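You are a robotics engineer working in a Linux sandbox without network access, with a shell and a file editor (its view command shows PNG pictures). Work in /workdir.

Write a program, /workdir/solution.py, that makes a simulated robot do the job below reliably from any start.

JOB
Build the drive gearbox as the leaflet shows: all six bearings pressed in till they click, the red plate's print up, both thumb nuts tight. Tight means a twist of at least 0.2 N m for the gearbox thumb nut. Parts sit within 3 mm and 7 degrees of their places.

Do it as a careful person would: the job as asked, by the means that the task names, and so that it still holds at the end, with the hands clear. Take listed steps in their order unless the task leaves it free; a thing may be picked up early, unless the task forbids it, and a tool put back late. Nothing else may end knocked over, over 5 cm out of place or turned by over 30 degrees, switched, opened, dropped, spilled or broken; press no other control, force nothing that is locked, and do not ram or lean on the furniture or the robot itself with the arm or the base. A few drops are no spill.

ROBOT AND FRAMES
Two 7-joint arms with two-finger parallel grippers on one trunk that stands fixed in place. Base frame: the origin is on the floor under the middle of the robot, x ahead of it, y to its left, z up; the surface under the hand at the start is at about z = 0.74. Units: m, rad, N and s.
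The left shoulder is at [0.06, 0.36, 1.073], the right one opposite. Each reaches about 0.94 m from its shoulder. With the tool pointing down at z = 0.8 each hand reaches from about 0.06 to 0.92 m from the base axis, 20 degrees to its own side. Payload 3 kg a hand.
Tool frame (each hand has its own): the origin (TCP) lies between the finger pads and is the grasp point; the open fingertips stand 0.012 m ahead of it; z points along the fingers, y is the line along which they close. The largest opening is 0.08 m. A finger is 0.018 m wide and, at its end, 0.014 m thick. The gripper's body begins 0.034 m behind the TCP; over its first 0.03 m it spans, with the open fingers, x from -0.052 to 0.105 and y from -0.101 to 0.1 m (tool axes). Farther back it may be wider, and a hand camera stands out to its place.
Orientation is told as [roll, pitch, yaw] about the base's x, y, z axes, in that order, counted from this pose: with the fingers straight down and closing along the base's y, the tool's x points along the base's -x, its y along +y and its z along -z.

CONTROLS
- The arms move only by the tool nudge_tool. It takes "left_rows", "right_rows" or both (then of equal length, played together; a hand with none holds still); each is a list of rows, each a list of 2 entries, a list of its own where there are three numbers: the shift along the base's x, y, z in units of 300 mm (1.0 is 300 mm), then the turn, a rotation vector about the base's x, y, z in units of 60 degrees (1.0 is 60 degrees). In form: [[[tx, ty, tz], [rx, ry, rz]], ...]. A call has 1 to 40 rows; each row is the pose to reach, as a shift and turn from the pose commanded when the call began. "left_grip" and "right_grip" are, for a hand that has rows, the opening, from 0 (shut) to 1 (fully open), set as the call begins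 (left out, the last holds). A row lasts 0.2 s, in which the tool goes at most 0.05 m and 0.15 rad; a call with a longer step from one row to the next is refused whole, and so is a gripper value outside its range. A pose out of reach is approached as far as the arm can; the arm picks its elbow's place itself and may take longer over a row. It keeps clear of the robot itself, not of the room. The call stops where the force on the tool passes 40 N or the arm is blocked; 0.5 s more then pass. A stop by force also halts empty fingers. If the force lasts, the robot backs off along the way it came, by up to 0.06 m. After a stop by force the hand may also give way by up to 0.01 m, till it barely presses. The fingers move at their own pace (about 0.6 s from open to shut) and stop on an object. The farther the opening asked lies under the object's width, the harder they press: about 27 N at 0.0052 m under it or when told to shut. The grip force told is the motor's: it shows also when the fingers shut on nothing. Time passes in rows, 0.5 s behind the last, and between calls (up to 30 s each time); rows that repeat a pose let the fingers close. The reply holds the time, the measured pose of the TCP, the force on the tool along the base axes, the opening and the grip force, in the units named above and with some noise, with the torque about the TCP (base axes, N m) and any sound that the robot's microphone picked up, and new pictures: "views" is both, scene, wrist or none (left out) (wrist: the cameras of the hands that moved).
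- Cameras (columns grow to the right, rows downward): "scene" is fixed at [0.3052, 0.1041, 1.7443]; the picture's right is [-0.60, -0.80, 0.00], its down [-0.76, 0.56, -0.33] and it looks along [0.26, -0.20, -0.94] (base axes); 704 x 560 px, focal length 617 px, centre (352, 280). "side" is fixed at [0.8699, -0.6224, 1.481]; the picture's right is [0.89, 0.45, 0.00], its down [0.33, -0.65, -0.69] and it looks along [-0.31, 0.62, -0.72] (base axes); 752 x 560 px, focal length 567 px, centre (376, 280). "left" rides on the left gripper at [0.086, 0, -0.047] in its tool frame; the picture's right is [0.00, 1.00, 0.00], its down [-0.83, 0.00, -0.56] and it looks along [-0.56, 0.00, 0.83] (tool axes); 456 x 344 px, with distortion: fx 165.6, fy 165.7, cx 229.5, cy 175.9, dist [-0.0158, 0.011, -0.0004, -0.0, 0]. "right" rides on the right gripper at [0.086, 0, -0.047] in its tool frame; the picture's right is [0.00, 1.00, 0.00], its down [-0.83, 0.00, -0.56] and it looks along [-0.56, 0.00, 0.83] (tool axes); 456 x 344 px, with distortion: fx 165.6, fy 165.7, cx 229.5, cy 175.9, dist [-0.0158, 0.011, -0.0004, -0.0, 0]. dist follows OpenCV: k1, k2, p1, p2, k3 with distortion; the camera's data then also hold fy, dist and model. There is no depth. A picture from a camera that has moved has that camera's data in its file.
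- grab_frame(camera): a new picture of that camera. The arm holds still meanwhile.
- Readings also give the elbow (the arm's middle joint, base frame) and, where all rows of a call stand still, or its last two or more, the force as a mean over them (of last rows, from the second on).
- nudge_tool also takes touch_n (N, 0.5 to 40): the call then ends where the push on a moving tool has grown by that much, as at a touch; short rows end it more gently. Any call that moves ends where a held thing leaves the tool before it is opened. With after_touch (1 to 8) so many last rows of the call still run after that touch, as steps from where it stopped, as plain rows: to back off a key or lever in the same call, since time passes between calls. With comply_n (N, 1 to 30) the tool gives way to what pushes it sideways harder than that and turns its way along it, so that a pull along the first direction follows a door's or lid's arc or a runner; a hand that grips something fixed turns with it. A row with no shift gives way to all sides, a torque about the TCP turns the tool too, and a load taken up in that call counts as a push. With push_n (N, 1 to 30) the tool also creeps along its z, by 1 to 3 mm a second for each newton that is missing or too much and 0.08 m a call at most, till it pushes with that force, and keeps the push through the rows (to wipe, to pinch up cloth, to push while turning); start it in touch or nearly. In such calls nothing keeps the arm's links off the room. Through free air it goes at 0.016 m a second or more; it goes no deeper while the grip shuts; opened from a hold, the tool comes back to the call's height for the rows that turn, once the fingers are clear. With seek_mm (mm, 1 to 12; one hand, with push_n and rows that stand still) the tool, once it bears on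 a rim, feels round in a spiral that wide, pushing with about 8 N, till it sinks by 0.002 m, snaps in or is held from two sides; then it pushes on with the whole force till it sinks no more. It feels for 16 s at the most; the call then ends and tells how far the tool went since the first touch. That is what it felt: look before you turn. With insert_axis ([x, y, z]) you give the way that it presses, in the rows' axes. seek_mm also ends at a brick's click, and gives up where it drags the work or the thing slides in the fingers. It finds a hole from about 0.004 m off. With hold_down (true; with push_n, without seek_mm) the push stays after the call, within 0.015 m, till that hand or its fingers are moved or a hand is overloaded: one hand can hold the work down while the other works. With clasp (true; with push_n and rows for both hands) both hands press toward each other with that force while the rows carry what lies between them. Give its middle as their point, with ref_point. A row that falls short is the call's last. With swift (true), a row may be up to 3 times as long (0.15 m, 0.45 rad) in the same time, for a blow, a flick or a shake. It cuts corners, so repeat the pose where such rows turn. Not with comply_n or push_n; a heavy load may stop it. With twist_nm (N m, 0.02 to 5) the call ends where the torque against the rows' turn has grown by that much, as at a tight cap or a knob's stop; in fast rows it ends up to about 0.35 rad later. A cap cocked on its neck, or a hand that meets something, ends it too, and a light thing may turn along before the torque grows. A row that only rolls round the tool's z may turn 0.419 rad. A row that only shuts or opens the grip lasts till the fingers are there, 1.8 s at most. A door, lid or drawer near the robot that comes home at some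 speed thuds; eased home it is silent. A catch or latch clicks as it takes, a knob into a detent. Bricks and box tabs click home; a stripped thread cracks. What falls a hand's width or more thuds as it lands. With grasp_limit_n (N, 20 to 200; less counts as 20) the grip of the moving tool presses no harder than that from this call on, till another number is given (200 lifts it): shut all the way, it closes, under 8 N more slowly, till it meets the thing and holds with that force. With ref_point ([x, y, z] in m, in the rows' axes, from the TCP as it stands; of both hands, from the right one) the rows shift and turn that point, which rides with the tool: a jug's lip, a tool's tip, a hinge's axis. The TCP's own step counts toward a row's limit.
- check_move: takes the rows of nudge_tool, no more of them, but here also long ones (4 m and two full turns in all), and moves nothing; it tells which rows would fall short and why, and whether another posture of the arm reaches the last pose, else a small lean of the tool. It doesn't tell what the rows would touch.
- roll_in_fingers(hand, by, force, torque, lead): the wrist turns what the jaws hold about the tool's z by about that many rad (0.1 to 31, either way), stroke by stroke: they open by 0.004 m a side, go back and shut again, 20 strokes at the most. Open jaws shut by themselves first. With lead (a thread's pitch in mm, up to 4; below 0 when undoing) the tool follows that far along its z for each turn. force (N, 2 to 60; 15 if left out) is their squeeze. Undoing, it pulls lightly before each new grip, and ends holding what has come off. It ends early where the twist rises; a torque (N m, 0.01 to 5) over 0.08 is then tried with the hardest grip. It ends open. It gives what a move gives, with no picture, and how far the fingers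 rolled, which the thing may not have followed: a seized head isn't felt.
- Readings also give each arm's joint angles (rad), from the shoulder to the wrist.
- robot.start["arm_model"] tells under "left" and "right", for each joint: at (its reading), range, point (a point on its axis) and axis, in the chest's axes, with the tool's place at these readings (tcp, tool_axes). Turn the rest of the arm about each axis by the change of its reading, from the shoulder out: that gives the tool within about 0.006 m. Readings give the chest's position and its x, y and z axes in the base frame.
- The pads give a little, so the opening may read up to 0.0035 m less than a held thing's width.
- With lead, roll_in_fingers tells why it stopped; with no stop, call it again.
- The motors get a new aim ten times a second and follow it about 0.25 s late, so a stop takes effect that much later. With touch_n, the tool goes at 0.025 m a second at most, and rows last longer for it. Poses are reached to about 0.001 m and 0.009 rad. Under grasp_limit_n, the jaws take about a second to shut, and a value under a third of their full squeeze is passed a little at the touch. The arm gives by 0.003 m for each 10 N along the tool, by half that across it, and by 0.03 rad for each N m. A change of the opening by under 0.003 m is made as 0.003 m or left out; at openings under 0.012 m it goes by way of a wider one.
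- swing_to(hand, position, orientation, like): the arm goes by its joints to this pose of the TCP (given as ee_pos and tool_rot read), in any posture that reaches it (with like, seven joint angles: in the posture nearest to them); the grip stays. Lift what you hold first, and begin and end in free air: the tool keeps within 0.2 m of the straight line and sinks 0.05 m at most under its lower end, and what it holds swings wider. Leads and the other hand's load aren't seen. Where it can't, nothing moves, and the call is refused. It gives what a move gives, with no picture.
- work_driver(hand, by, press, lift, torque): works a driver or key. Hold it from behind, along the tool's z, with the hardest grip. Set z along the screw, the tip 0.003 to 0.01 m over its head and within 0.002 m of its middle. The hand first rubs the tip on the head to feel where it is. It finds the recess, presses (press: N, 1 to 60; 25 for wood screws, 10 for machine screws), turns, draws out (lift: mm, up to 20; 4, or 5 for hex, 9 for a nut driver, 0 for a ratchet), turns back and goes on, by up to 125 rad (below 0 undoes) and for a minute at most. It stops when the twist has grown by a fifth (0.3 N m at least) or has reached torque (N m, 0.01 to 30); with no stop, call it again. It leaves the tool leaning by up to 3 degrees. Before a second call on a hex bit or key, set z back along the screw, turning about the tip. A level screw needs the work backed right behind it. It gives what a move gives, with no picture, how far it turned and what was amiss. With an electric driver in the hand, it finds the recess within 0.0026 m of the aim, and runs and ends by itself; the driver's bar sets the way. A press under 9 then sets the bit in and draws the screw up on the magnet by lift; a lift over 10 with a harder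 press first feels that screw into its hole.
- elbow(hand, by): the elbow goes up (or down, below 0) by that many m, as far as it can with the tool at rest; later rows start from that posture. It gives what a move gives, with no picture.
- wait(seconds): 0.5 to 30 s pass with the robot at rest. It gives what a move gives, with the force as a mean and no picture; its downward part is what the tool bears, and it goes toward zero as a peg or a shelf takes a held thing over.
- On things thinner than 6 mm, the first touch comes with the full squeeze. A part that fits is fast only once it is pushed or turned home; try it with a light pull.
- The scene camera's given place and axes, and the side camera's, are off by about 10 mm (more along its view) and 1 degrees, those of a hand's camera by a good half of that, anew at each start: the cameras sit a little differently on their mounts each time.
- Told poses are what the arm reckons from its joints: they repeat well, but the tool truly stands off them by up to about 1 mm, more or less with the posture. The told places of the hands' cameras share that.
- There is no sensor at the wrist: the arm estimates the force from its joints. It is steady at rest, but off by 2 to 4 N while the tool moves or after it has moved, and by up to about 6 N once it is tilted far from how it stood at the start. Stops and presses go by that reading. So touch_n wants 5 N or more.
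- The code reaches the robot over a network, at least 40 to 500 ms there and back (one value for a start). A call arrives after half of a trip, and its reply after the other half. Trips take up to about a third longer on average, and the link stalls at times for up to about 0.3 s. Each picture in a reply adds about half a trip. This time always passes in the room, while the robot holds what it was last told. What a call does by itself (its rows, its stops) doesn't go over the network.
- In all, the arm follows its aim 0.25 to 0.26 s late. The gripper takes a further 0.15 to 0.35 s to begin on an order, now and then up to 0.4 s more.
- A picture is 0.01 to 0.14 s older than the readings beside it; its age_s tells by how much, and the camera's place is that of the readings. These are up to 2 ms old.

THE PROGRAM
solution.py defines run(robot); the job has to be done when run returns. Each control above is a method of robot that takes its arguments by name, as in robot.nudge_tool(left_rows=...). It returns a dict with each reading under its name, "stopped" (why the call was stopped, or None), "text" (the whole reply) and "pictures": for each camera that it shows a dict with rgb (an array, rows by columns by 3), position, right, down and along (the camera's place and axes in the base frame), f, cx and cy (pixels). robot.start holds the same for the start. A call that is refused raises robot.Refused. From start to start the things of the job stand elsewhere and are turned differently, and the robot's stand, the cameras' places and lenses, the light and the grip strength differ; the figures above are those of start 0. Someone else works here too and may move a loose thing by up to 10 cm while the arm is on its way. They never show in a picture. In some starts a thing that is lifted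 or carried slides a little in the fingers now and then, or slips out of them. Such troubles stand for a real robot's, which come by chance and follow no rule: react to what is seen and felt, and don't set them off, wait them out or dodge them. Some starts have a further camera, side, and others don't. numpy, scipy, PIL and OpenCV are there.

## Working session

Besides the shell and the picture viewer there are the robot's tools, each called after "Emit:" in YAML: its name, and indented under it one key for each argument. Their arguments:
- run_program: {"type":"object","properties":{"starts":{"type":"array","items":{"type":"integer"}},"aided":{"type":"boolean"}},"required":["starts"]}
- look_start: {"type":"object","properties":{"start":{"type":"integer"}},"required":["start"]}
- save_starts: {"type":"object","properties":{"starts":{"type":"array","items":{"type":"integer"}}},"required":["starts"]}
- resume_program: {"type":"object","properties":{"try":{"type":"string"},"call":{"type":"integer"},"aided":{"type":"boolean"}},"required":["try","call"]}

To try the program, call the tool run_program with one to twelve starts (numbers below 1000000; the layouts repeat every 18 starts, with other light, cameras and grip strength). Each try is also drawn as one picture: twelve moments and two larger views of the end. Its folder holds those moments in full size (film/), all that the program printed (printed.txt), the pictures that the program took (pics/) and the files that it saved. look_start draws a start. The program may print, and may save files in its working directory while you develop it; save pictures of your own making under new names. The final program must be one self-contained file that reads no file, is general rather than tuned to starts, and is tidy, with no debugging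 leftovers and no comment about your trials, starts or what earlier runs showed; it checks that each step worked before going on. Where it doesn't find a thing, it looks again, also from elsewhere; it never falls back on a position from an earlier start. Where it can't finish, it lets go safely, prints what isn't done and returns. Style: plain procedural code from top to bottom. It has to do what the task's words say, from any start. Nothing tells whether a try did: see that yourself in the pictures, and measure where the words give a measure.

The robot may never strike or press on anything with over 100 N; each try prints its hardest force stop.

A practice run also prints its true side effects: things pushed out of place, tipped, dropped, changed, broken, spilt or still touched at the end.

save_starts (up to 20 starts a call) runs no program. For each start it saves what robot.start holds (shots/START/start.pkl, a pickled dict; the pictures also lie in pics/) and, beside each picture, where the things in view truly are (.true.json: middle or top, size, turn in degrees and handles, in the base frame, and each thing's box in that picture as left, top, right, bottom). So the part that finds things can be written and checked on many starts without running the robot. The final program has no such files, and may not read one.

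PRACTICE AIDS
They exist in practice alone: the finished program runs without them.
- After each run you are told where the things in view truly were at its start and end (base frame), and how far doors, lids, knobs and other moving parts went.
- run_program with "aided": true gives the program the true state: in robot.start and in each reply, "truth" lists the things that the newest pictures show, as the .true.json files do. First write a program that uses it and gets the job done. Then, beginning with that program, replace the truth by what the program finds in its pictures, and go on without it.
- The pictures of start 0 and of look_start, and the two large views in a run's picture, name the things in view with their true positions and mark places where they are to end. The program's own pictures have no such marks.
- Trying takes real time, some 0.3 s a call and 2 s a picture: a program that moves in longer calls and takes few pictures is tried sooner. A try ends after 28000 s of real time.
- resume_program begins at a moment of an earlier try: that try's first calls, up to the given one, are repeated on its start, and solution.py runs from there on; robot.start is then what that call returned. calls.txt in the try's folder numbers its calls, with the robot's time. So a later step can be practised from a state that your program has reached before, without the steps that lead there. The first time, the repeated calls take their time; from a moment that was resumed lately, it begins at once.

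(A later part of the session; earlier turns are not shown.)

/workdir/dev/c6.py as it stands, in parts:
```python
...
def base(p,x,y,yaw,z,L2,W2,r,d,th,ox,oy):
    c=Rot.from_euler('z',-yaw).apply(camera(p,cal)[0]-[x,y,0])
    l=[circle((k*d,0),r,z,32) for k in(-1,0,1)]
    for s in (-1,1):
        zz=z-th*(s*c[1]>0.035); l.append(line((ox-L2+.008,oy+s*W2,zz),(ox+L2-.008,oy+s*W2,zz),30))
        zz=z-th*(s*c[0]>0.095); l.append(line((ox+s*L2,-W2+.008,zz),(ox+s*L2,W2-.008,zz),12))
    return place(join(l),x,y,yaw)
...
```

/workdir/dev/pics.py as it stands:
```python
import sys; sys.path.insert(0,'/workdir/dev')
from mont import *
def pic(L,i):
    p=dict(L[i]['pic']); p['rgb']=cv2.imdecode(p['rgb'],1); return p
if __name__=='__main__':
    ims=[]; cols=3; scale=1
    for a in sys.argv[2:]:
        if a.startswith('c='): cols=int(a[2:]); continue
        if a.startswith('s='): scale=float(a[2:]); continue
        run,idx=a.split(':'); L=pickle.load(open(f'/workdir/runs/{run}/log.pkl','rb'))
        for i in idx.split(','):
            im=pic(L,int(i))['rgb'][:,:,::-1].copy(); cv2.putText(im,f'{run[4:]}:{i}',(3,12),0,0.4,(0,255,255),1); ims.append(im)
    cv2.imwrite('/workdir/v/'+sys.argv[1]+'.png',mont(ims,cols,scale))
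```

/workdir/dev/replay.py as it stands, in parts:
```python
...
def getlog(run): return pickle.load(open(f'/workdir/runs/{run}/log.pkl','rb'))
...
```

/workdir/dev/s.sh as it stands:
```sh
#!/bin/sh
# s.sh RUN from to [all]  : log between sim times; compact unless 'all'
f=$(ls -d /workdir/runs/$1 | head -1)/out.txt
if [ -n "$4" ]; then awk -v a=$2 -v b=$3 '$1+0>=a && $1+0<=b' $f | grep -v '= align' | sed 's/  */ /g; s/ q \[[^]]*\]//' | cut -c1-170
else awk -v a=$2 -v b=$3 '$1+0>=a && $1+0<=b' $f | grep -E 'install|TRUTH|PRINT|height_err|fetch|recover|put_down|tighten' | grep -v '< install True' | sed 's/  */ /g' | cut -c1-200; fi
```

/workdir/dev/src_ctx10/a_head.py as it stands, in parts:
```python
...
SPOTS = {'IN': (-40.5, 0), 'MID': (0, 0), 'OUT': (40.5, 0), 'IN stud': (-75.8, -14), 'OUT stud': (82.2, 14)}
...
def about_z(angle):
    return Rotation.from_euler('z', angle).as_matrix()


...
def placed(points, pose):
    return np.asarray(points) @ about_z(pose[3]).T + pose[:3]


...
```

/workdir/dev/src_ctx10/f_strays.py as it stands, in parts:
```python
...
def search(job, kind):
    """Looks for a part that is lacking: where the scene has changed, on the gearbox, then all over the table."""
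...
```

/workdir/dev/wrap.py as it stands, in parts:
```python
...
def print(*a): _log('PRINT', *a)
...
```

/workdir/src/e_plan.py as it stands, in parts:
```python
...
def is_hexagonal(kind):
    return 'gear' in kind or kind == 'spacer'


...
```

```bash
cd /workdir; cat src/a_head.py | sed -n 1,125p
```

```text
"""Builds the drive gearbox of the leaflet with two arms, the scene camera and the hand cameras."""
from itertools import product
from types import SimpleNamespace

import cv2
import numpy as np
from scipy import ndimage
from scipy.optimize import least_squares
from scipy.sparse import csr_matrix
from scipy.sparse.csgraph import dijkstra
from scipy.spatial import cKDTree
from scipy.spatial.transform import Rotation

MM = 0.001
TABLE, NEAR_EDGE = 0.74, 0.325
RACK, STAND = 0.747, 0.754   # the heights at which the long shaft and the plate are laid out


# ---------------------------------------------------------------- the kit
# A shape is an array of upright rounded boxes, one a row: x, y, half length and half width of
# the straight sides, corner radius, bottom, top. A row without height is a line on a face.

def disc(radius, bottom, top=None, x=0.0, y=0.0):
    return [x, y, 0, 0, radius, bottom, bottom if top is None else top]


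def shape(*rows):
    return np.array(rows, float).reshape(-1, 7) * MM


def ring_part(colour, radius, height, bore, width, hold=14.7):
    return SimpleNamespace(colour=colour, radius=radius * MM, height=height * MM, bore=bore * MM,
                           width=width * MM, hold=hold * MM,
                           shape=shape(disc(radius, 0, height), disc(bore, height)))


def shaft_part(height, hold):
    return SimpleNamespace(colour='grey', radius=7.3 * MM, height=height * MM, bore=0.0,
                           width=12.7 * MM, hold=hold * MM,
                           shape=shape(disc(4.75, 0, 10.5), disc(6.8, 10.5, 36), disc(4.75, 36, height - 0.6),
                                       disc(4.2, height)))


# width: between the fingers; hold: height of the TCP over the part's foot when it is gripped
KIT = {
    'bearing': ring_part('grey', 15.7, 9, 4.85, 30.3, hold=14.5),
    'short shaft': shaft_part(48, hold=37),
    'long shaft': shaft_part(66, hold=40),
    'small black gear': ring_part('dark', 12.5, 12, 6.85, 23.3),
    'large black gear': ring_part('dark', 27.5, 12, 6.85, 54.3),
    'small bronze gear': ring_part('bronze', 15, 12, 6.85, 28.6),
    'large bronze gear': ring_part('bronze', 25, 12, 6.85, 49.2),
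    'spacer': ring_part('light', 10.5, 13.5, 6.85, 19.6),
    'standoff': ring_part('blue', 7.8, 29.4, 3.15, 15.0, hold=28),
    'nut': ring_part('green', 12.6, 13.2, 3.15, 24.4, hold=17.5),
}
KIT['bearing'].shape = shape(disc(14.25, 0, 7), disc(15.7, 7, 9), disc(11.7, 9), disc(9.2, 9), disc(4.85, 9))
KIT['nut'].shape = shape(disc(8, 0, 4.5), disc(12.6, 4.5, 13.2), disc(2.9, 13.2))

# The frames of the base and of the plate lie in the middle hole, with x toward OUT.
SPOTS = {'IN': (-40.5, 0), 'MID': (0, 0), 'OUT': (40.5, 0), 'IN stud': (-75.8, -14), 'OUT stud': (82.2, 14)}
HOLES, STUDS = ('IN', 'MID', 'OUT'), ('IN stud', 'OUT stud')
KIT['base'] = SimpleNamespace(
    colour='dark', height=14 * MM,
    shape=shape([2.3, 0, 91, 30, 6, 6, 14], *[disc(14.35, 14, None, *SPOTS[s]) for s in HOLES],
                *[disc(2.6, 14, 63.3, *SPOTS[s]) for s in STUDS]))
KIT['plate'] = SimpleNamespace(
    colour='red', height=6 * MM, width=16.8 * MM, hold=13.9 * MM,
    shape=shape([3.2, 0, 88, 23, 6, 0, 6], *[disc(14.2, 6, None, *SPOTS[s]) for s in HOLES],
                *[disc(2.85, 6, None, *SPOTS[s]) for s in STUDS]))


def step(kind, spot, entry, release, seat):
    """Heights of the part's foot: where it first meets its place, is let go, and ends."""
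    return SimpleNamespace(kind=kind, spot=spot, at=np.array([*SPOTS[spot], 0]) * MM,
                           entry=entry * MM, release=release * MM, seat=seat * MM)


LEAFLET = [
    *[step('bearing', spot, 14, 12, 7.5) for spot in HOLES],
    step('short shaft', 'IN', 16.5, 6, 6),
    step('short shaft', 'MID', 16.5, 6, 6),
    step('long shaft', 'OUT', 16.5, 6, 6),
    step('small black gear', 'IN', 54, 16.5, 16.5),
    step('large black gear', 'MID', 54, 16.5, 16.5),
    step('spacer', 'OUT', 72, 29, 16.5),
    step('spacer', 'IN', 54, 28.5, 28.5),
    step('small bronze gear', 'MID', 54, 28.5, 28.5),
    step('large bronze gear', 'OUT', 72, 30, 30),
    *[step('standoff', spot, 63.3, 14, 14) for spot in STUDS],
    step('plate', 'MID', 63.3, 56, 43.4),
    step('bearing', 'IN', 54, 48, 43),
    step('bearing', 'MID', 54, 48, 43),
    step('bearing', 'OUT', 72, 48, 43),
    *[step('nut', spot, 63.3, 56.5, 49.4) for spot in STUDS],
]
SHOULDER = 42 * MM   # where the hexagon of a seated shaft ends
ONE_WAY_UP = ('bearing', 'short shaft', 'long shaft', 'plate', 'nut')


# ---------------------------------------------------------------- geometry
# A pose is x, y, z of the foot, and yaw.

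def about_z(angle):
    return Rotation.from_euler('z', angle).as_matrix()


def about_y(angle):
    return Rotation.from_euler('y', angle).as_matrix()


def wrapped(angle):
    return (angle + np.pi) % (2 * np.pi) - np.pi


def placed(points, pose):
    return np.asarray(points) @ about_z(pose[3]).T + pose[:3]


def outside(row, x, y):
    """How far x, y lie outside the footprint of one row of a shape."""
    return np.hypot(np.maximum(abs(x - row[0]) - row[2], 0), np.maximum(abs(y - row[1]) - row[3], 0)) - row[4]


def rim(row):
```

```bash
cd /workdir; grep -E "heard" runs/032_start245/out.txt | sed 's/  */ /g; s/ q \[[^]]*\]//' | cut -c1-170; echo; for s in 238 239 240 241 242 243 244 246 247 289; do grep -E "heard" runs/032_start$s/out.txt | grep -v snap | sed -E 's/  */ /g; s/ q \[[^]]*\]//' | sed -E "s/^ ?([0-9.]+).*(heard[^']*).*/$s \1 \2/" | tr '\n' ';'; echo; done
```

```text
 128.5 . r 4 {'touch_n': 40} [618.2 45.6 768.8] [ 2. 0. 1542.] F [-11.3 -6.1 27.5] T0.14 w0.0 g25 ['heard: snap']
 165.7 . r 4 {'touch_n': 40} [617.3 5.2 768.7] [ 2. -2. 1277.] F [-8. -5.4 27.9] T0.03 w0.0 g27 ['heard: snap']
 201.2 . r 4 {'touch_n': 40} [617.2 -34.6 768.9] [ 2. 0. 1276.] F [-8.6 -4.2 28.6] T0.30 w0.0 g27 ['heard: snap']
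 494.9 . r 9 {'touch_n': 7} [620.2 47. 796.3] [ 0. -2. 1279.] F [-1.2 0.2 3.5] T0.18 w20.1 g37 ['heard: pop', 'stopped in row 4 (']
 496.4 . r 25 [620.4 46.8 795.3] [ 2. 0. 701.] F [-3.9 -3.4 6. ] T0.08 w20.1 g37 ['heard: snap']
 755.4 . l 9 {'touch_n': 40} [621.6 44.2 804.5] [ 0. 2. 1009.] F [-6.1 3.4 19.4] T-0.06 w14.4 g4 ['heard: snap']
 792.1 . l 4 {'touch_n': 40} [621.5 2.8 804.5] [ 2. 0. -1342.] F [-6.7 6.3 25.5] T0.07 w13.9 g1 ['heard: snap']
 847.6 . l 4 {'touch_n': 40} [619.2 -37.6 804.6] [ 2. 0. -1864.] F [-8.6 5. 24.3] T0.09 w13.6 g1 ['heard: snap']










289 614.5 heard: pop;
```

```bash
cd /workdir; dev/s.sh 032_start289 612 690 all | grep -v picture | cut -c1-140 | head -75
```

```text
 614.5 . r 5 [692.5 80.7 796.4] [ 0. 0. 1573.] F [-1.5 -1.8 1.2] T0.09 w49.4 g29 ['heard: pop']
 616.2 . r 8 {'touch_n': 7} [692.6 80.3 795.5] [ 1. 2. 1571.] F [-0.7 -0.2 0.5] T0.30 w49.4 g30 ['stopped in row 4 (']
 617.7 . r 25 [691.5 80.6 795.2] [ 2. 2. 995.] F [-1.7 -5.6 4.3] T0.10 w49.4 g30 
 623.3 . r 5 [692.7 80.1 795.1] [ -4. 0. 1569.] F [-3.2 -3.9 3.9] T-0.09 w49.4 g30 
 625.0 . r 7 {'touch_n': 7} [692.7 79.9 795.1] [ -4. 0. 1571.] F [-1.8 -3.9 1.6] T0.02 w49.4 g30 ['stopped in row 5 (']
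 626.6 . r 25 [691.5 80.9 794.9] [ 3. 5. 1000.] F [-4.2 -3.4 6.6] T0.18 w49.4 g30 
 632.2 . r 5 [691.9 80.7 794.6] [ 0. 2. 1573.] F [-0.9 -3.2 5.4] T0.12 w49.4 g30 
 633.8 . r 7 {'touch_n': 7} [691.9 80.5 794.5] [ 2. 3. 1573.] F [-1.1 -2.9 2.3] T0.15 w49.4 g30 ['stopped in row 5 (']
 635.4 . r 6 [691.7 80.2 796.7] [ 0. 3. 998.] F [-1. -2.2 -2. ] T0.26 w49.4 g30 
 637.2 . r 9 {'touch_n': 7} [692.1 80.2 795.2] [ 0. 3. 1000.] F [-1.6 -2.1 1.4] T0.23 w49.4 g30 ['stopped in row 4 (']
 638.6 . r 2 [691.9 80.4 796.5] [ 0. 5. 1067.] F [ 0.2 -2.3 -1. ] T0.16 w49.4 g30 
 639.6 . r 10 {'touch_n': 7} [691.8 79.8 795.2] [ 0. 5. 1067.] F [ 0.2 -3. 1.1] T0.07 w49.4 g30 ['stopped in row 6 (']
 641.4 . r 2 [692.3 80.3 797.2] [ 2. 5. 1138.] F [-1.9 -2.5 -0.8] T0.09 w49.4 g30 
 642.4 . r 10 {'touch_n': 7} [692.3 79.6 794.9] [ 0. 4. 1138.] F [-0.7 -1.3 0.8] T0.29 w49.4 g30 ['stopped in row 6 (']
 644.2 . r 2 [692. 79.7 796.3] [ 0. 1. 1210.] F [-2.4 -1.6 -3.3] T0.24 w49.4 g30 
 645.2 . r 9 {'touch_n': 7} [691.6 80.1 794.9] [ 0. 0. 1208.] F [-1.1 -2.2 -0.5] T0.05 w49.4 g30 ['stopped in row 5 (']
 646.8 . r 2 [692. 80.6 796.6] [ 2. 5. 1284.] F [-2.4 -1.2 -1.3] T-0.02 w49.4 g30 
 647.8 . r 9 {'touch_n': 7} [691.6 80.1 795.1] [ 2. 4. 1283.] F [ 0. -2.2 1.4] T0.29 w49.4 g30 ['stopped in row 5 (']
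 649.5 . r 2 [691.7 80.4 796.2] [ 2. 3. 1354.] F [-0.9 -1.3 -2.3] T0.18 w49.4 g30 
 650.6 . r 10 {'touch_n': 7} [692.1 80.1 795.3] [ 2. 3. 1354.] F [-0.4 -2.3 -2.7] T0.09 w49.4 g30 ['stopped in row 5 (']
 652.3 . r 2 [691.8 80.2 796.7] [ 0. 4. 1428.] F [-1.3 -2.7 -2. ] T0.11 w49.4 g30 
 653.3 . r 10 {'touch_n': 7} [691.9 80.3 794.8] [ 2. 4. 1426.] F [-1.3 -1.9 -0.1] T0.22 w49.4 g30 ['stopped in row 5 (']
 655.0 . r 2 [691.9 80.2 796.3] [ 2. 5. 1494.] F [-1.7 -1.3 -2.8] T0.09 w49.4 g30 
 656.0 . r 9 {'touch_n': 7} [692.6 80.2 795.2] [ 2. 5. 1492.] F [-1.9 -2.5 -0.3] T0.06 w49.4 g30 ['stopped in row 4 (']
 657.5 . r 2 [691.7 80. 796.3] [ -3. 0. 1567.] F [-1.1 -0.4 -1.7] T0.12 w49.4 g30 
 658.5 . r 10 {'touch_n': 7} [691.7 80.3 795. ] [ -3. 2. 1567.] F [-2.3 -2.8 0. ] T0.20 w49.4 g30 ['stopped in row 4 (']
 660.0 . r 2 [692.3 80.1 796.8] [ -2. 4. 1641.] F [-0.7 -0.5 -2.3] T-0.02 w49.4 g30 
 661.1 . r 9 {'touch_n': 7} [692.1 80. 794.8] [ -2. 2. 1641.] F [ 0. -0.8 0.1] T0.19 w49.4 g30 ['stopped in row 5 (']
 662.7 . r 2 [692.3 80.5 796.6] [ 0. 4. 1712.] F [-1.1 -2.7 -2.8] T0.14 w49.4 g31 
 663.7 . r 9 {'touch_n': 7} [692.5 80.1 795. ] [ 0. 4. 1712.] F [-1.9 -2.7 0.3] T0.10 w49.4 g30 ['stopped in row 4 (']
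 665.2 . r 2 [692.3 80.6 796.5] [ 0. 3. 1787.] F [-0.3 -1.4 -2.8] T0.10 w49.4 g30 
 666.2 . r 9 {'touch_n': 7} [692.4 80.2 795.2] [ 0. 3. 1786.] F [-0.1 -2.5 -0.1] T0.17 w49.4 g30 ['stopped in row 5 (']
 667.9 . r 2 [692. 80.3 796.8] [ 2. 5. 1857.] F [ 0.5 -1.8 -1.3] T-0.08 w49.4 g30 
 668.9 . r 10 {'touch_n': 7} [692.5 80.2 795. ] [ 2. 4. 1857.] F [-1. -0.9 -0.4] T0.18 w49.4 g30 ['stopped in row 6 (']
 670.7 . r 2 [692. 80.1 796.5] [ 2. 5. 1925.] F [-0.1 -1.7 -1.6] T0.04 w49.4 g30 
 671.8 . r 9 {'touch_n': 7} [692.2 80.3 795. ] [ 0. 4. 1930.] F [ 0. -2. 2.1] T-0.04 w49.4 g30 ['stopped in row 5 (']
 673.3 . r 2 [692. 79.8 796.6] [ 2. 3. 1998.] F [-0.8 -0.9 -3.4] T0.09 w49.4 g30 
 674.3 . r 9 {'touch_n': 7} [692.2 80.8 795. ] [ 2. 3. 1997.] F [-0.9 -0.7 0. ] T0.03 w49.4 g30 ['stopped in row 5 (']
 676.0 . r 2 [692.1 80.3 797.1] [ 4. 5. 2072.] F [ 1.9 -0.6 -3.5] T0.13 w49.4 g30 
 677.0 . r 9 {'touch_n': 7} [692.3 80.6 795.2] [ 2. 4. 2070.] F [-0.1 -1.9 -0.3] T0.19 w49.4 g30 ['stopped in row 4 (']
 678.5 . r 2 [692. 80.2 796.9] [ -5. 2. 2147.] F [ 0.6 -1.5 -2.4] T0.13 w49.4 g30 
 679.5 < slide_home False
 679.5 PRINT Step 12: the large bronze gear does not slide home at OUT.
 679.5 > recover
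 679.5 > put_down 0
 679.5 . r 7 [691.6 80.2 846.9] [ -4. 2. 2145.] F [-0.9 0.1 -1. ] T0.08 w49.4 g30 
 681.5 = free_place 0 -> [ 580. 80. 764.4 2302.3 0. 0. ]
 681.5 . r 8 [579.8 80.4 785.9] [ -2. 5. 2304.] F [-1.1 0.5 -1.2] T0.03 w49.4 g30 
 684.2 . r 23 {'touch_n': 7} [580.1 80.6 755.1] [ -3. 9. 2304.] F [-2.7 -2.5 3.9] T0.28 w49.4 g30 
 689.5 > let_go
 689.5 . r 4 [580.3 80.7 754.9] [ -2. 0. 2304.] F [-0.4 -1. 0.7] T0.23 w58.3 g0 
```

```bash
cd /workdir; for f in runs/0[23]*/out.txt; do n=$(grep -c "heard.*pop" $f); [ $n -gt 0 ] && echo "$f pops $n snaps $(grep -c 'heard.*snap' $f) done $(grep -c DONE $f): $(grep -E 'heard.*(pop|snap)' $f | sed -E "s/^ *([0-9.]+).*heard: ([^']*).*/\1:\2/" | tr '\n' ' ')"; done; dev/s.sh 032_start289 585 617 all | grep -v picture | cut -c1-150; dev/s.sh 032_start245 474 506 all | grep -v picture | cut -c1-150
```

```text
runs/032_start245/out.txt pops 1 snaps 7 done 20: 128.5:snap 165.7:snap 201.2:snap 494.9:pop 496.4:snap 755.4:snap 792.1:snap 847.6:snap 
runs/032_start289/out.txt pops 1 snaps 6 done 20: 138.5:snap 182.1:snap 222.2:snap 614.5:pop 922.9:snap 961.5:snap 1093.1:snap, snap 
 585.3 . r 1 [ 783.2 -152.2 829.7] [-3. 2. 14.] F [-1.3 -0.6 0.3] T0.04 w58.9 g0 
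 586.2 = find_part large bronze gear [ 782.7 -152.3 740. 0. ] 0.012 -> ([ 785.5 -153. 740. 0. ] 1.481)
 586.2 < look_at True
 586.2 > take large bronze gear/right[ 782.7 -152.3 754.7 13.1 0. 0. ] c1.0
 586.2 . r 5 [ 785.6 -152.6 772.2] [-3. 4. 16.] F [ 0.9 -1.1 1.6] T0.28 w58.9 g0 
 588.1 . r 5 [ 785.6 -153.1 757.2] [-3. 4. 16.] F [ 0.9 -1.4 -1.4] T0.40 w58.9 g0 
 589.7 . r 2 [ 785.8 -153.3 755. ] [-3. 4. 16.] F [ 1.3 -2. -0.2] T0.22 w58.9 g0 
 590.7 . r 2 [ 785.9 -153.2 755.1] [-5. 4. 16.] F [ 1.5 -1.5 0. ] T0.17 w49.4 g30 
 592.6 offset [ -0.4 0. -15.1 -16. ] 0.0494
 592.6 . r 17 [621. 77. 832.] [ -3. 2. 1569.] F [ 0.3 -0.9 -2. ] T0.19 w49.4 g30 
 596.8 > aim_at large bronze gear@OUT
 596.8 . r 1 [621. 77.2 831.9] [ -2. 2. 1569.] F [ 0.9 -0.7 -2.8] T0.18 w49.4 g30 
 597.6 < aim_at [ 691.9 79.9 812. -1575.3]
 597.6 > enter large bronze gear@OUT [ 691.9 79.9 812. -1575.3] 1.569
 597.6 . r 5 [692.2 80.3 838.7] [ -2. 3. 1569.] F [ 0.2 -1.1 -2.5] T0.26 w49.4 g30 
 599.8 . r 6 {'touch_n': 7} [692.3 80.3 830.6] [ -2. 2. 1569.] F [-1.5 -1.9 -2.5] T0.30 w49.4 g30 
 601.6 . r 2 [692.4 80.2 830.1] [ -2. 2. 1569.] F [-2.2 -1.3 -2.5] T0.38 w49.4 g30 
 602.7 . r 6 {'touch_n': 7} [692.1 80.1 821.4] [ -2. 2. 1569.] F [ 0.2 -1.6 -2.2] T0.30 w49.4 g29 
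 604.5 < enter True
 604.5 > slide_home large bronze gear@OUT
 604.5 . r 26 {'touch_n': 7} [691.9 80. 797.9] [ 0. 4. 1569.] F [-0.8 -3. -0.6] T0.28 w49.4 g30 ['stopped in row 19 ']
 608.9 . r 25 [691.7 79.8 797.2] [ 2. 4. 997.] F [-3.7 -4.8 3.8] T0.26 w49.4 g30 
 614.5 . r 5 [692.5 80.7 796.4] [ 0. 0. 1573.] F [-1.5 -1.8 1.2] T0.09 w49.4 g29 ['heard: pop']
 616.2 . r 8 {'touch_n': 7} [692.6 80.3 795.5] [ 1. 2. 1571.] F [-0.7 -0.2 0.5] T0.30 w49.4 g30 ['stopped in row 4 (']
 475.2 . r 6 {'touch_n': 7} [618.3 46. 811.7] [ 0. -2. 1276.] F [-2. -2.1 1.7] T0.09 w20.1 g37 
 477.0 . r 2 [618.3 46.1 811.9] [ 0. -2. 1276.] F [-1.9 -2.1 1.7] T0.09 w20.1 g37 
 478.0 . r 6 {'touch_n': 7} [618.8 45.9 808.2] [ 0. -2. 1276.] F [-1.4 -0.2 0.7] T0.02 w20.1 g37 ['stopped in row 6 (']
 479.9 . r 2 {'push_n': 6} [619. 47.5 797.3] [ 2. 0. 1277.] F [-1.2 -2.1 2.8] T0.15 w20.1 g37 ['the right tool went since the first touch: [0.0008, 0.
 486.2 < enter True
 486.2 > slide_home spacer@IN
 486.2 . r 11 {'touch_n': 7} [619.2 47.3 797.2] [ 0. -2. 1276.] F [-1.3 -1.2 2.4] T0.08 w20.1 g37 ['stopped in row 4 (']
 487.6 . r 25 [620.3 46.7 796.2] [ 2. -2. 705.] F [-2. -4.6 4.6] T0.15 w20.1 g37 
 493.3 . r 5 [620. 46.8 796.6] [ 0. -2. 1279.] F [-1.8 -4. 5.9] T0.12 w20.1 g37 
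 494.9 . r 9 {'touch_n': 7} [620.2 47. 796.3] [ 0. -2. 1279.] F [-1.2 0.2 3.5] T0.18 w20.1 g37 ['heard: pop', 'stopped in row 4 (']
 496.4 . r 25 [620.4 46.8 795.3] [ 2. 0. 701.] F [-3.9 -3.4 6. ] T0.08 w20.1 g37 ['heard: snap']
 501.9 . r 5 [619.9 46.5 795. ] [ -5. 5. 1276.] F [-1.3 -3.9 5.8] T-0.01 w20.1 g37 
 503.6 . r 9 {'touch_n': 7} [619.8 46.9 794.7] [ -3. 2. 1279.] F [-1.9 -2.4 0.2] T0.04 w20.2 g37 ['stopped in row 5 (']
 505.2 . r 25 [619.8 47.1 793.4] [ -7. -2. 703.] F [-2.2 -3.3 4.1] T0.10 w20.2 g37 
```

```bash
cd /workdir; cat > dev/t47.py <<'EOF'
import sys,re; sys.path.insert(0,'/workdir/dev')
from replay import *
def vec(s): return np.array(s.split(),float)
for d in sorted(glob.glob('/workdir/runs/0[23][028]_start*')):
    run=os.path.basename(d)
    if run[:3] not in ('028','030','032'): continue
    lines=open(d+'/out.txt').read().split('\n'); L=None
    k0=next((k for k,l in enumerate(lines) if 'DONE 17' in l),None)
    if k0 is None: continue
    L=getlog(run); tries=0; state=None; presses=[]
    for l in lines[k0:]:
        if m:=re.search(r'# picture (\d+)',l): idx=int(m[1])
        if m:=re.search(r'offset \[([^]]*)\]',l): off=vec(m[1])
        if m:=re.search(r'< aim_at \[([^]]*)\]',l): tip=vec(m[1]); base=L[idx+1]['base'] if idx+1<len(L) else L[idx]['base']; tries=0
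        if '> press_bearing' in l: state='press'
        if '> slide_home' in l: state='slide'
        if '> enter' in l: state='enter'
        if '> let_go' in l: state=None
        if m:=re.search(r"\. [lr] \d+ ({[^}]*})? *\[([^]]*)\] \[([^]]*)\] F \[([^]]*)\]",l):
            if state=='enter' and m[1]: tries+=1
            if state=='slide': end=vec(m[2]),vec(m[3]),vec(m[4]),'stopped' in l
            if state=='press' and m[1] and '7' in m[1]: presses.append(vec(m[2])[2])
        if 'DONE 18' in l or 'PRINT' in l: break
    hole=placed([0.0405,0,0],base)[:2]*1e3; R=about_z(base[3])[:2,:2]
    b=end[0][:2]+(about_z(end[1][2]/1e3)@off[:3])[:2]
    print(run[9:],'tip',(tip[:2]-hole)@R,'bearing',(b-hole)@R,'tries',tries-1,'foot %.1f'%(end[0][2]+off[2]),'F',end[2],'stop'*end[3],'press',presses)
EOF
python dev/t47.py
```

```text
220 tip [-0.3  0.7] bearing [-0.3  1.2] tries 1 foot 788.2 F [ 1.7  0.5 -0.2]  press [np.float64(805.6)]
221 tip [ 0.8 -0.6] bearing [ 0.9 -1. ] tries 1 foot 789.2 F [-0.3  2.1  3.8]  press [np.float64(811.4), np.float64(806.4)]
222 tip [ 0.4 -0. ] bearing [0.4 0.2] tries 1 foot 788.6 F [-0.8 -1.7  2.2]  press [np.float64(805.9)]
223 tip [0.  0.4] bearing [0.2 0.5] tries 1 foot 788.8 F [1.1 0.2 2. ]  press [np.float64(805.9)]
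224 tip [-0.9  0.5] bearing [-0.7  0.8] tries 1 foot 789.1 F [-2.7 -0.8  0.4]  press [np.float64(805.9)]
225 tip [-0.5  0.3] bearing [-0.3  0.5] tries 1 foot 788.5 F [-0.6  0.6  1.7]  press [np.float64(805.6)]
226 tip [-0.1 -0.2] bearing [-0.3 -0.5] tries 1 foot 788.2 F [ 0.5 -0.6  1. ] stop press [np.float64(805.6)]
227 tip [-0.7  0.5] bearing [-0.1  0.4] tries 1 foot 788.3 F [-1.  -0.1  2.7]  press [np.float64(805.8)]
228 tip [-0.5 -0.1] bearing [ 1.3 -0.1] tries 2 foot 789.5 F [-1.3  1.5  0.6]  press [np.float64(805.3)]
230 tip [-0.1 -0.2] bearing [0.9 0.1] tries 3 foot 789.3 F [-0.6 -2.1  5.3]  press [np.float64(806.0)]
231 tip [-0.3  0.2] bearing [0.2 0.5] tries 1 foot 788.3 F [ 2.5 -0.4  2.1]  press [np.float64(806.1)]
232 tip [-1.1  0.8] bearing [-0.6  0.6] tries 1 foot 789.4 F [0.3 0.7 3.6]  press [np.float64(810.3), np.float64(806.3)]
234 tip [-0.7 -1.3] bearing [ 0.5 -0.9] tries 2 foot 788.8 F [-1.1  0.5 -0.4]  press [np.float64(805.6)]
236 tip [-1.5 -0.3] bearing [-0.6 -0.2] tries 1 foot 788.4 F [ 0.9 -1.3  1.8]  press [np.float64(805.9)]
237 tip [ 0.1 -0.4] bearing [-0.2 -0.1] tries 1 foot 788.4 F [1.5 2.2 3.2]  press [np.float64(805.9)]
238 tip [0.  0.1] bearing [0.7 0.6] tries 1 foot 788.1 F [1.  1.  0.8]  press [np.float64(806.2)]
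239 tip [-0.9 -0.1] bearing [-0.2  0.1] tries 1 foot 788.9 F [ 0.5 -0.5  0.5]  press [np.float64(806.6)]
240 tip [ 1.4 -0.2] bearing [ 0.3 -1.6] tries 5 foot 789.5 F [ 1.2 -0.2  6.4]  press [np.float64(810.5), np.float64(810.5)]
241 tip [-0.5  0.2] bearing [-0.8  0.2] tries 1 foot 788.4 F [-0.3 -0.5  2.1]  press [np.float64(806.4)]
242 tip [-1.3  0.9] bearing [-0.4  1.2] tries 2 foot 789.5 F [-1.1 -3.7  2.2]  press [np.float64(811.2), np.float64(811.2)]
243 tip [-0.  -0.2] bearing [ 0.3 -0.1] tries 1 foot 789.1 F [1.  2.7 1.1] stop press [np.float64(805.9)]
244 tip [ 0.1 -0.8] bearing [-0.2 -0.2] tries 1 foot 788.0 F [1.7 0.  1.1]  press [np.float64(806.4)]
245 tip [-1.7  1. ] bearing [-1.8  0.7] tries 5 foot 789.4 F [-1.3  0.8  3.2]  press [np.float64(805.8)]
246 tip [ 0.5 -0.5] bearing [ 0.2 -0.4] tries 1 foot 788.7 F [-1.  -0.7  3.8]  press [np.float64(805.7)]
247 tip [ 0.7 -0.3] bearing [ 0.7 -0.2] tries 1 foot 788.6 F [-1.4  0.2  1.7]  press [np.float64(806.1)]
289 tip [0.5 0.8] bearing [0.4 1.2] tries 1 foot 789.7 F [-2.5  1.7  3.3]  press [np.float64(810.7), np.float64(809.9)]
```

```bash
cd /workdir; cat > dev/t48.py <<'EOF'
import sys,re; sys.path.insert(0,'/workdir/dev')
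from replay import *
def vec(s): return np.array(s.split(),float)
R_=[]
for d in sorted(glob.glob('/workdir/runs/0[23][028]_start*')):
    run=os.path.basename(d)
    if run[:3] not in ('028','030','032'): continue
    L=getlog(run); state=None
    for l in open(d+'/out.txt'):
        if m:=re.search(r'# picture (\d+)',l): idx=int(m[1])
        if m:=re.search(r'offset \[([^]]*)\]',l): off=vec(m[1])
        if m:=re.search(r'< aim_at \[([^]]*)\]',l): tip=vec(m[1]); base=L[idx+1]['base'] if idx+1<len(L) else L[idx]['base']; seek=0
        if m:=re.search(r'> slide_home ([a-z ]+)@(.*)',l): state='slide'; kind,spot=m[1],m[2]; rows=[]
        if 'push_n' in l: seek=1
        if m:=re.search(r"\. [lr] \d+ ({[^}]*})? *\[([^]]*)\] \[([^]]*)\] F \[([^]]*)\]",l):
            if state=='slide': rows.append((bool(m[1]),vec(m[2]),vec(m[3]),vec(m[4])))
        if '< slide_home' in l:
            state=None
            if not is_hexagonal(kind): continue
            hole=placed([SPOTS[spot][0]/1e3,0,0],base)[:2]*1e3; yaw=rows[0][2][2]/1e3; R=about_z(yaw)[:2,:2]
            first=rows[0][1][:2]+(about_z(yaw)@off[:3])[:2]; last=rows[-1][1][:2]+(about_z(yaw)@off[:3])[:2]
            R_.append((sum(r[0] for r in rows),run[9:],kind,spot,(tip[:2]-hole)@R,(first-hole)@R,(last-hole)@R,seek,max(np.hypot(*r[3][:2]) for r in rows)))
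import collections
print(collections.Counter(r[0] for r in R_))
for r in sorted(R_,key=lambda r:-r[0])[:24]: print(*r[:4],'tip',r[4],'first',r[5],'last',r[6],'seek'*r[7],'F%.1f'%r[8])
for n in (1,2,3):
    s=[r for r in R_ if r[0]==n]; print(n,len(s),'|tip| %.2f |first| %.2f |first-tip| %.2f'%tuple(np.mean([[np.hypot(*r[4]),np.hypot(*r[5]),np.hypot(*(r[5]-r[4]))] for r in s],0)),'mean tip',np.mean([r[4] for r in s],0),'mean last',np.mean([r[6] for r in s],0),'seek',sum(r[7] for r in s))
s=[r for r in R_ if r[0]>3]; print('>3',len(s),'|tip| %.2f |first| %.2f |first-tip| %.2f'%tuple(np.mean([[np.hypot(*r[4]),np.hypot(*r[5]),np.hypot(*(r[5]-r[4]))] for r in s],0)))
print('by kind',{(k,s):np.round(np.mean([r[0] for r in R_ if (r[2],r[3])==(k,s)]),1) for k,s in {(r[2],r[3]) for r in R_}})
EOF
python dev/t48.py
```

```text
Counter({2: 132, 3: 15, 1: 11, 4: 5, 20: 1})
20 289 large bronze gear OUT tip [ 1.6 -0.8] first [ 1.3 -0.8] last [ 1.5 -0.9]  F6.1
4 228 small black gear IN tip [-0.  0.] first [ 0.6 -0.9] last [ 0.8 -0.3]  F2.6
4 231 large black gear MID tip [ 0.6 -0.3] first [ 0.6 -0.5] last [ 0.5 -0.7]  F4.4
4 244 spacer OUT tip [ 0.2 -0.3] first [ 0.7 -0.2] last [ 1.  -0.5]  F4.0
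4 245 small black gear IN tip [1.2 0.7] first [-0.6 -4.2] last [-1.1 -2.9] seek F6.8
4 245 spacer IN tip [1.1 0.8] first [ 2.6 -0. ] last [ 2.3 -0.8] seek F6.2
3 220 small bronze gear MID tip [ 0. -0.] first [-0.5 -0. ] last [-0.2  0.2]  F2.4
3 220 large bronze gear OUT tip [0.7 0.2] first [-1.5  3.6] last [-1.4  2.9] seek F2.8
3 226 spacer IN tip [ 1.3 -0.5] first [1.5 0.1] last [1.  0.4]  F2.1
3 231 spacer IN tip [1.  0.5] first [ 1.5 -0.3] last [ 0.2 -0.2]  F3.3
3 229 large black gear MID tip [ 1.  -0.2] first [ 1.2 -0.8] last [-0.5  0.1]  F5.2
3 239 large black gear MID tip [ 1.  -0.6] first [ 0.9 -0.8] last [1.1 0.7]  F6.2
3 242 large bronze gear OUT tip [ 0.8 -0.4] first [ 0.8 -0.4] last [0.5 0.4]  F6.1
3 243 large black gear MID tip [-1.  -0.7] first [-1.4 -0.2] last [-1.2  0.1]  F3.0
3 244 spacer IN tip [ 1.3 -0.6] first [ 1.9 -0.8] last [ 1.2 -0.2]  F2.0
3 244 large bronze gear OUT tip [1.3 0.9] first [1.  0.4] last [0.8 0.2]  F5.5
3 245 large bronze gear OUT tip [ 1.7 -0.8] first [ 1.9 -0.9] last [ 1.4 -0.9]  F3.6
3 246 small black gear IN tip [0.3 0.3] first [ 0.1 -0.4] last [-0.7  0.3]  F5.6
3 246 large black gear MID tip [0.8 0.2] first [ 0.7 -0.3] last [-0.4 -0.5]  F6.6
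3 247 large black gear MID tip [1.1 0.7] first [1.2 0.6] last [0.5 0.6]  F3.1
3 247 large bronze gear OUT tip [0.6 0.5] first [0.9 0.1] last [0.9 0.3]  F2.8
2 220 small black gear IN tip [-0. -0.] first [-0.1 -0.3] last [-0.3 -0.5]  F2.1
2 220 large black gear MID tip [ 0.8 -0.9] first [ 0.2 -1.2] last [ 0.4 -0.7]  F2.1
2 220 spacer OUT tip [0.1 0.2] first [1.2 0.1] last [0.4 0.3]  F2.8
1 11 |tip| 0.52 |first| 0.65 |first-tip| 0.47 mean tip [ 0.4 -0. ] mean last [ 0.3 -0. ] seek 1
2 132 |tip| 0.75 |first| 1.00 |first-tip| 0.69 mean tip [ 0.4 -0. ] mean last [ 0.3 -0. ] seek 3
3 15 |tip| 1.05 |first| 1.40 |first-tip| 0.74 mean tip [ 0.8 -0. ] mean last [0.2 0.3] seek 1
>3 6 |tip| 0.93 |first| 1.81 |first-tip| 1.48
by kind {('small bronze gear', 'MID'): np.float64(1.9), ('spacer', 'OUT'): np.float64(2.0), ('small black gear', 'IN'): np.float64(2.1), ('large bronze gear', 'OUT'): np.float64(2.8), ('large black gear', 'MID'): np.float64(2.1), ('spacer', 'IN'): np.float64(2.2)}
```

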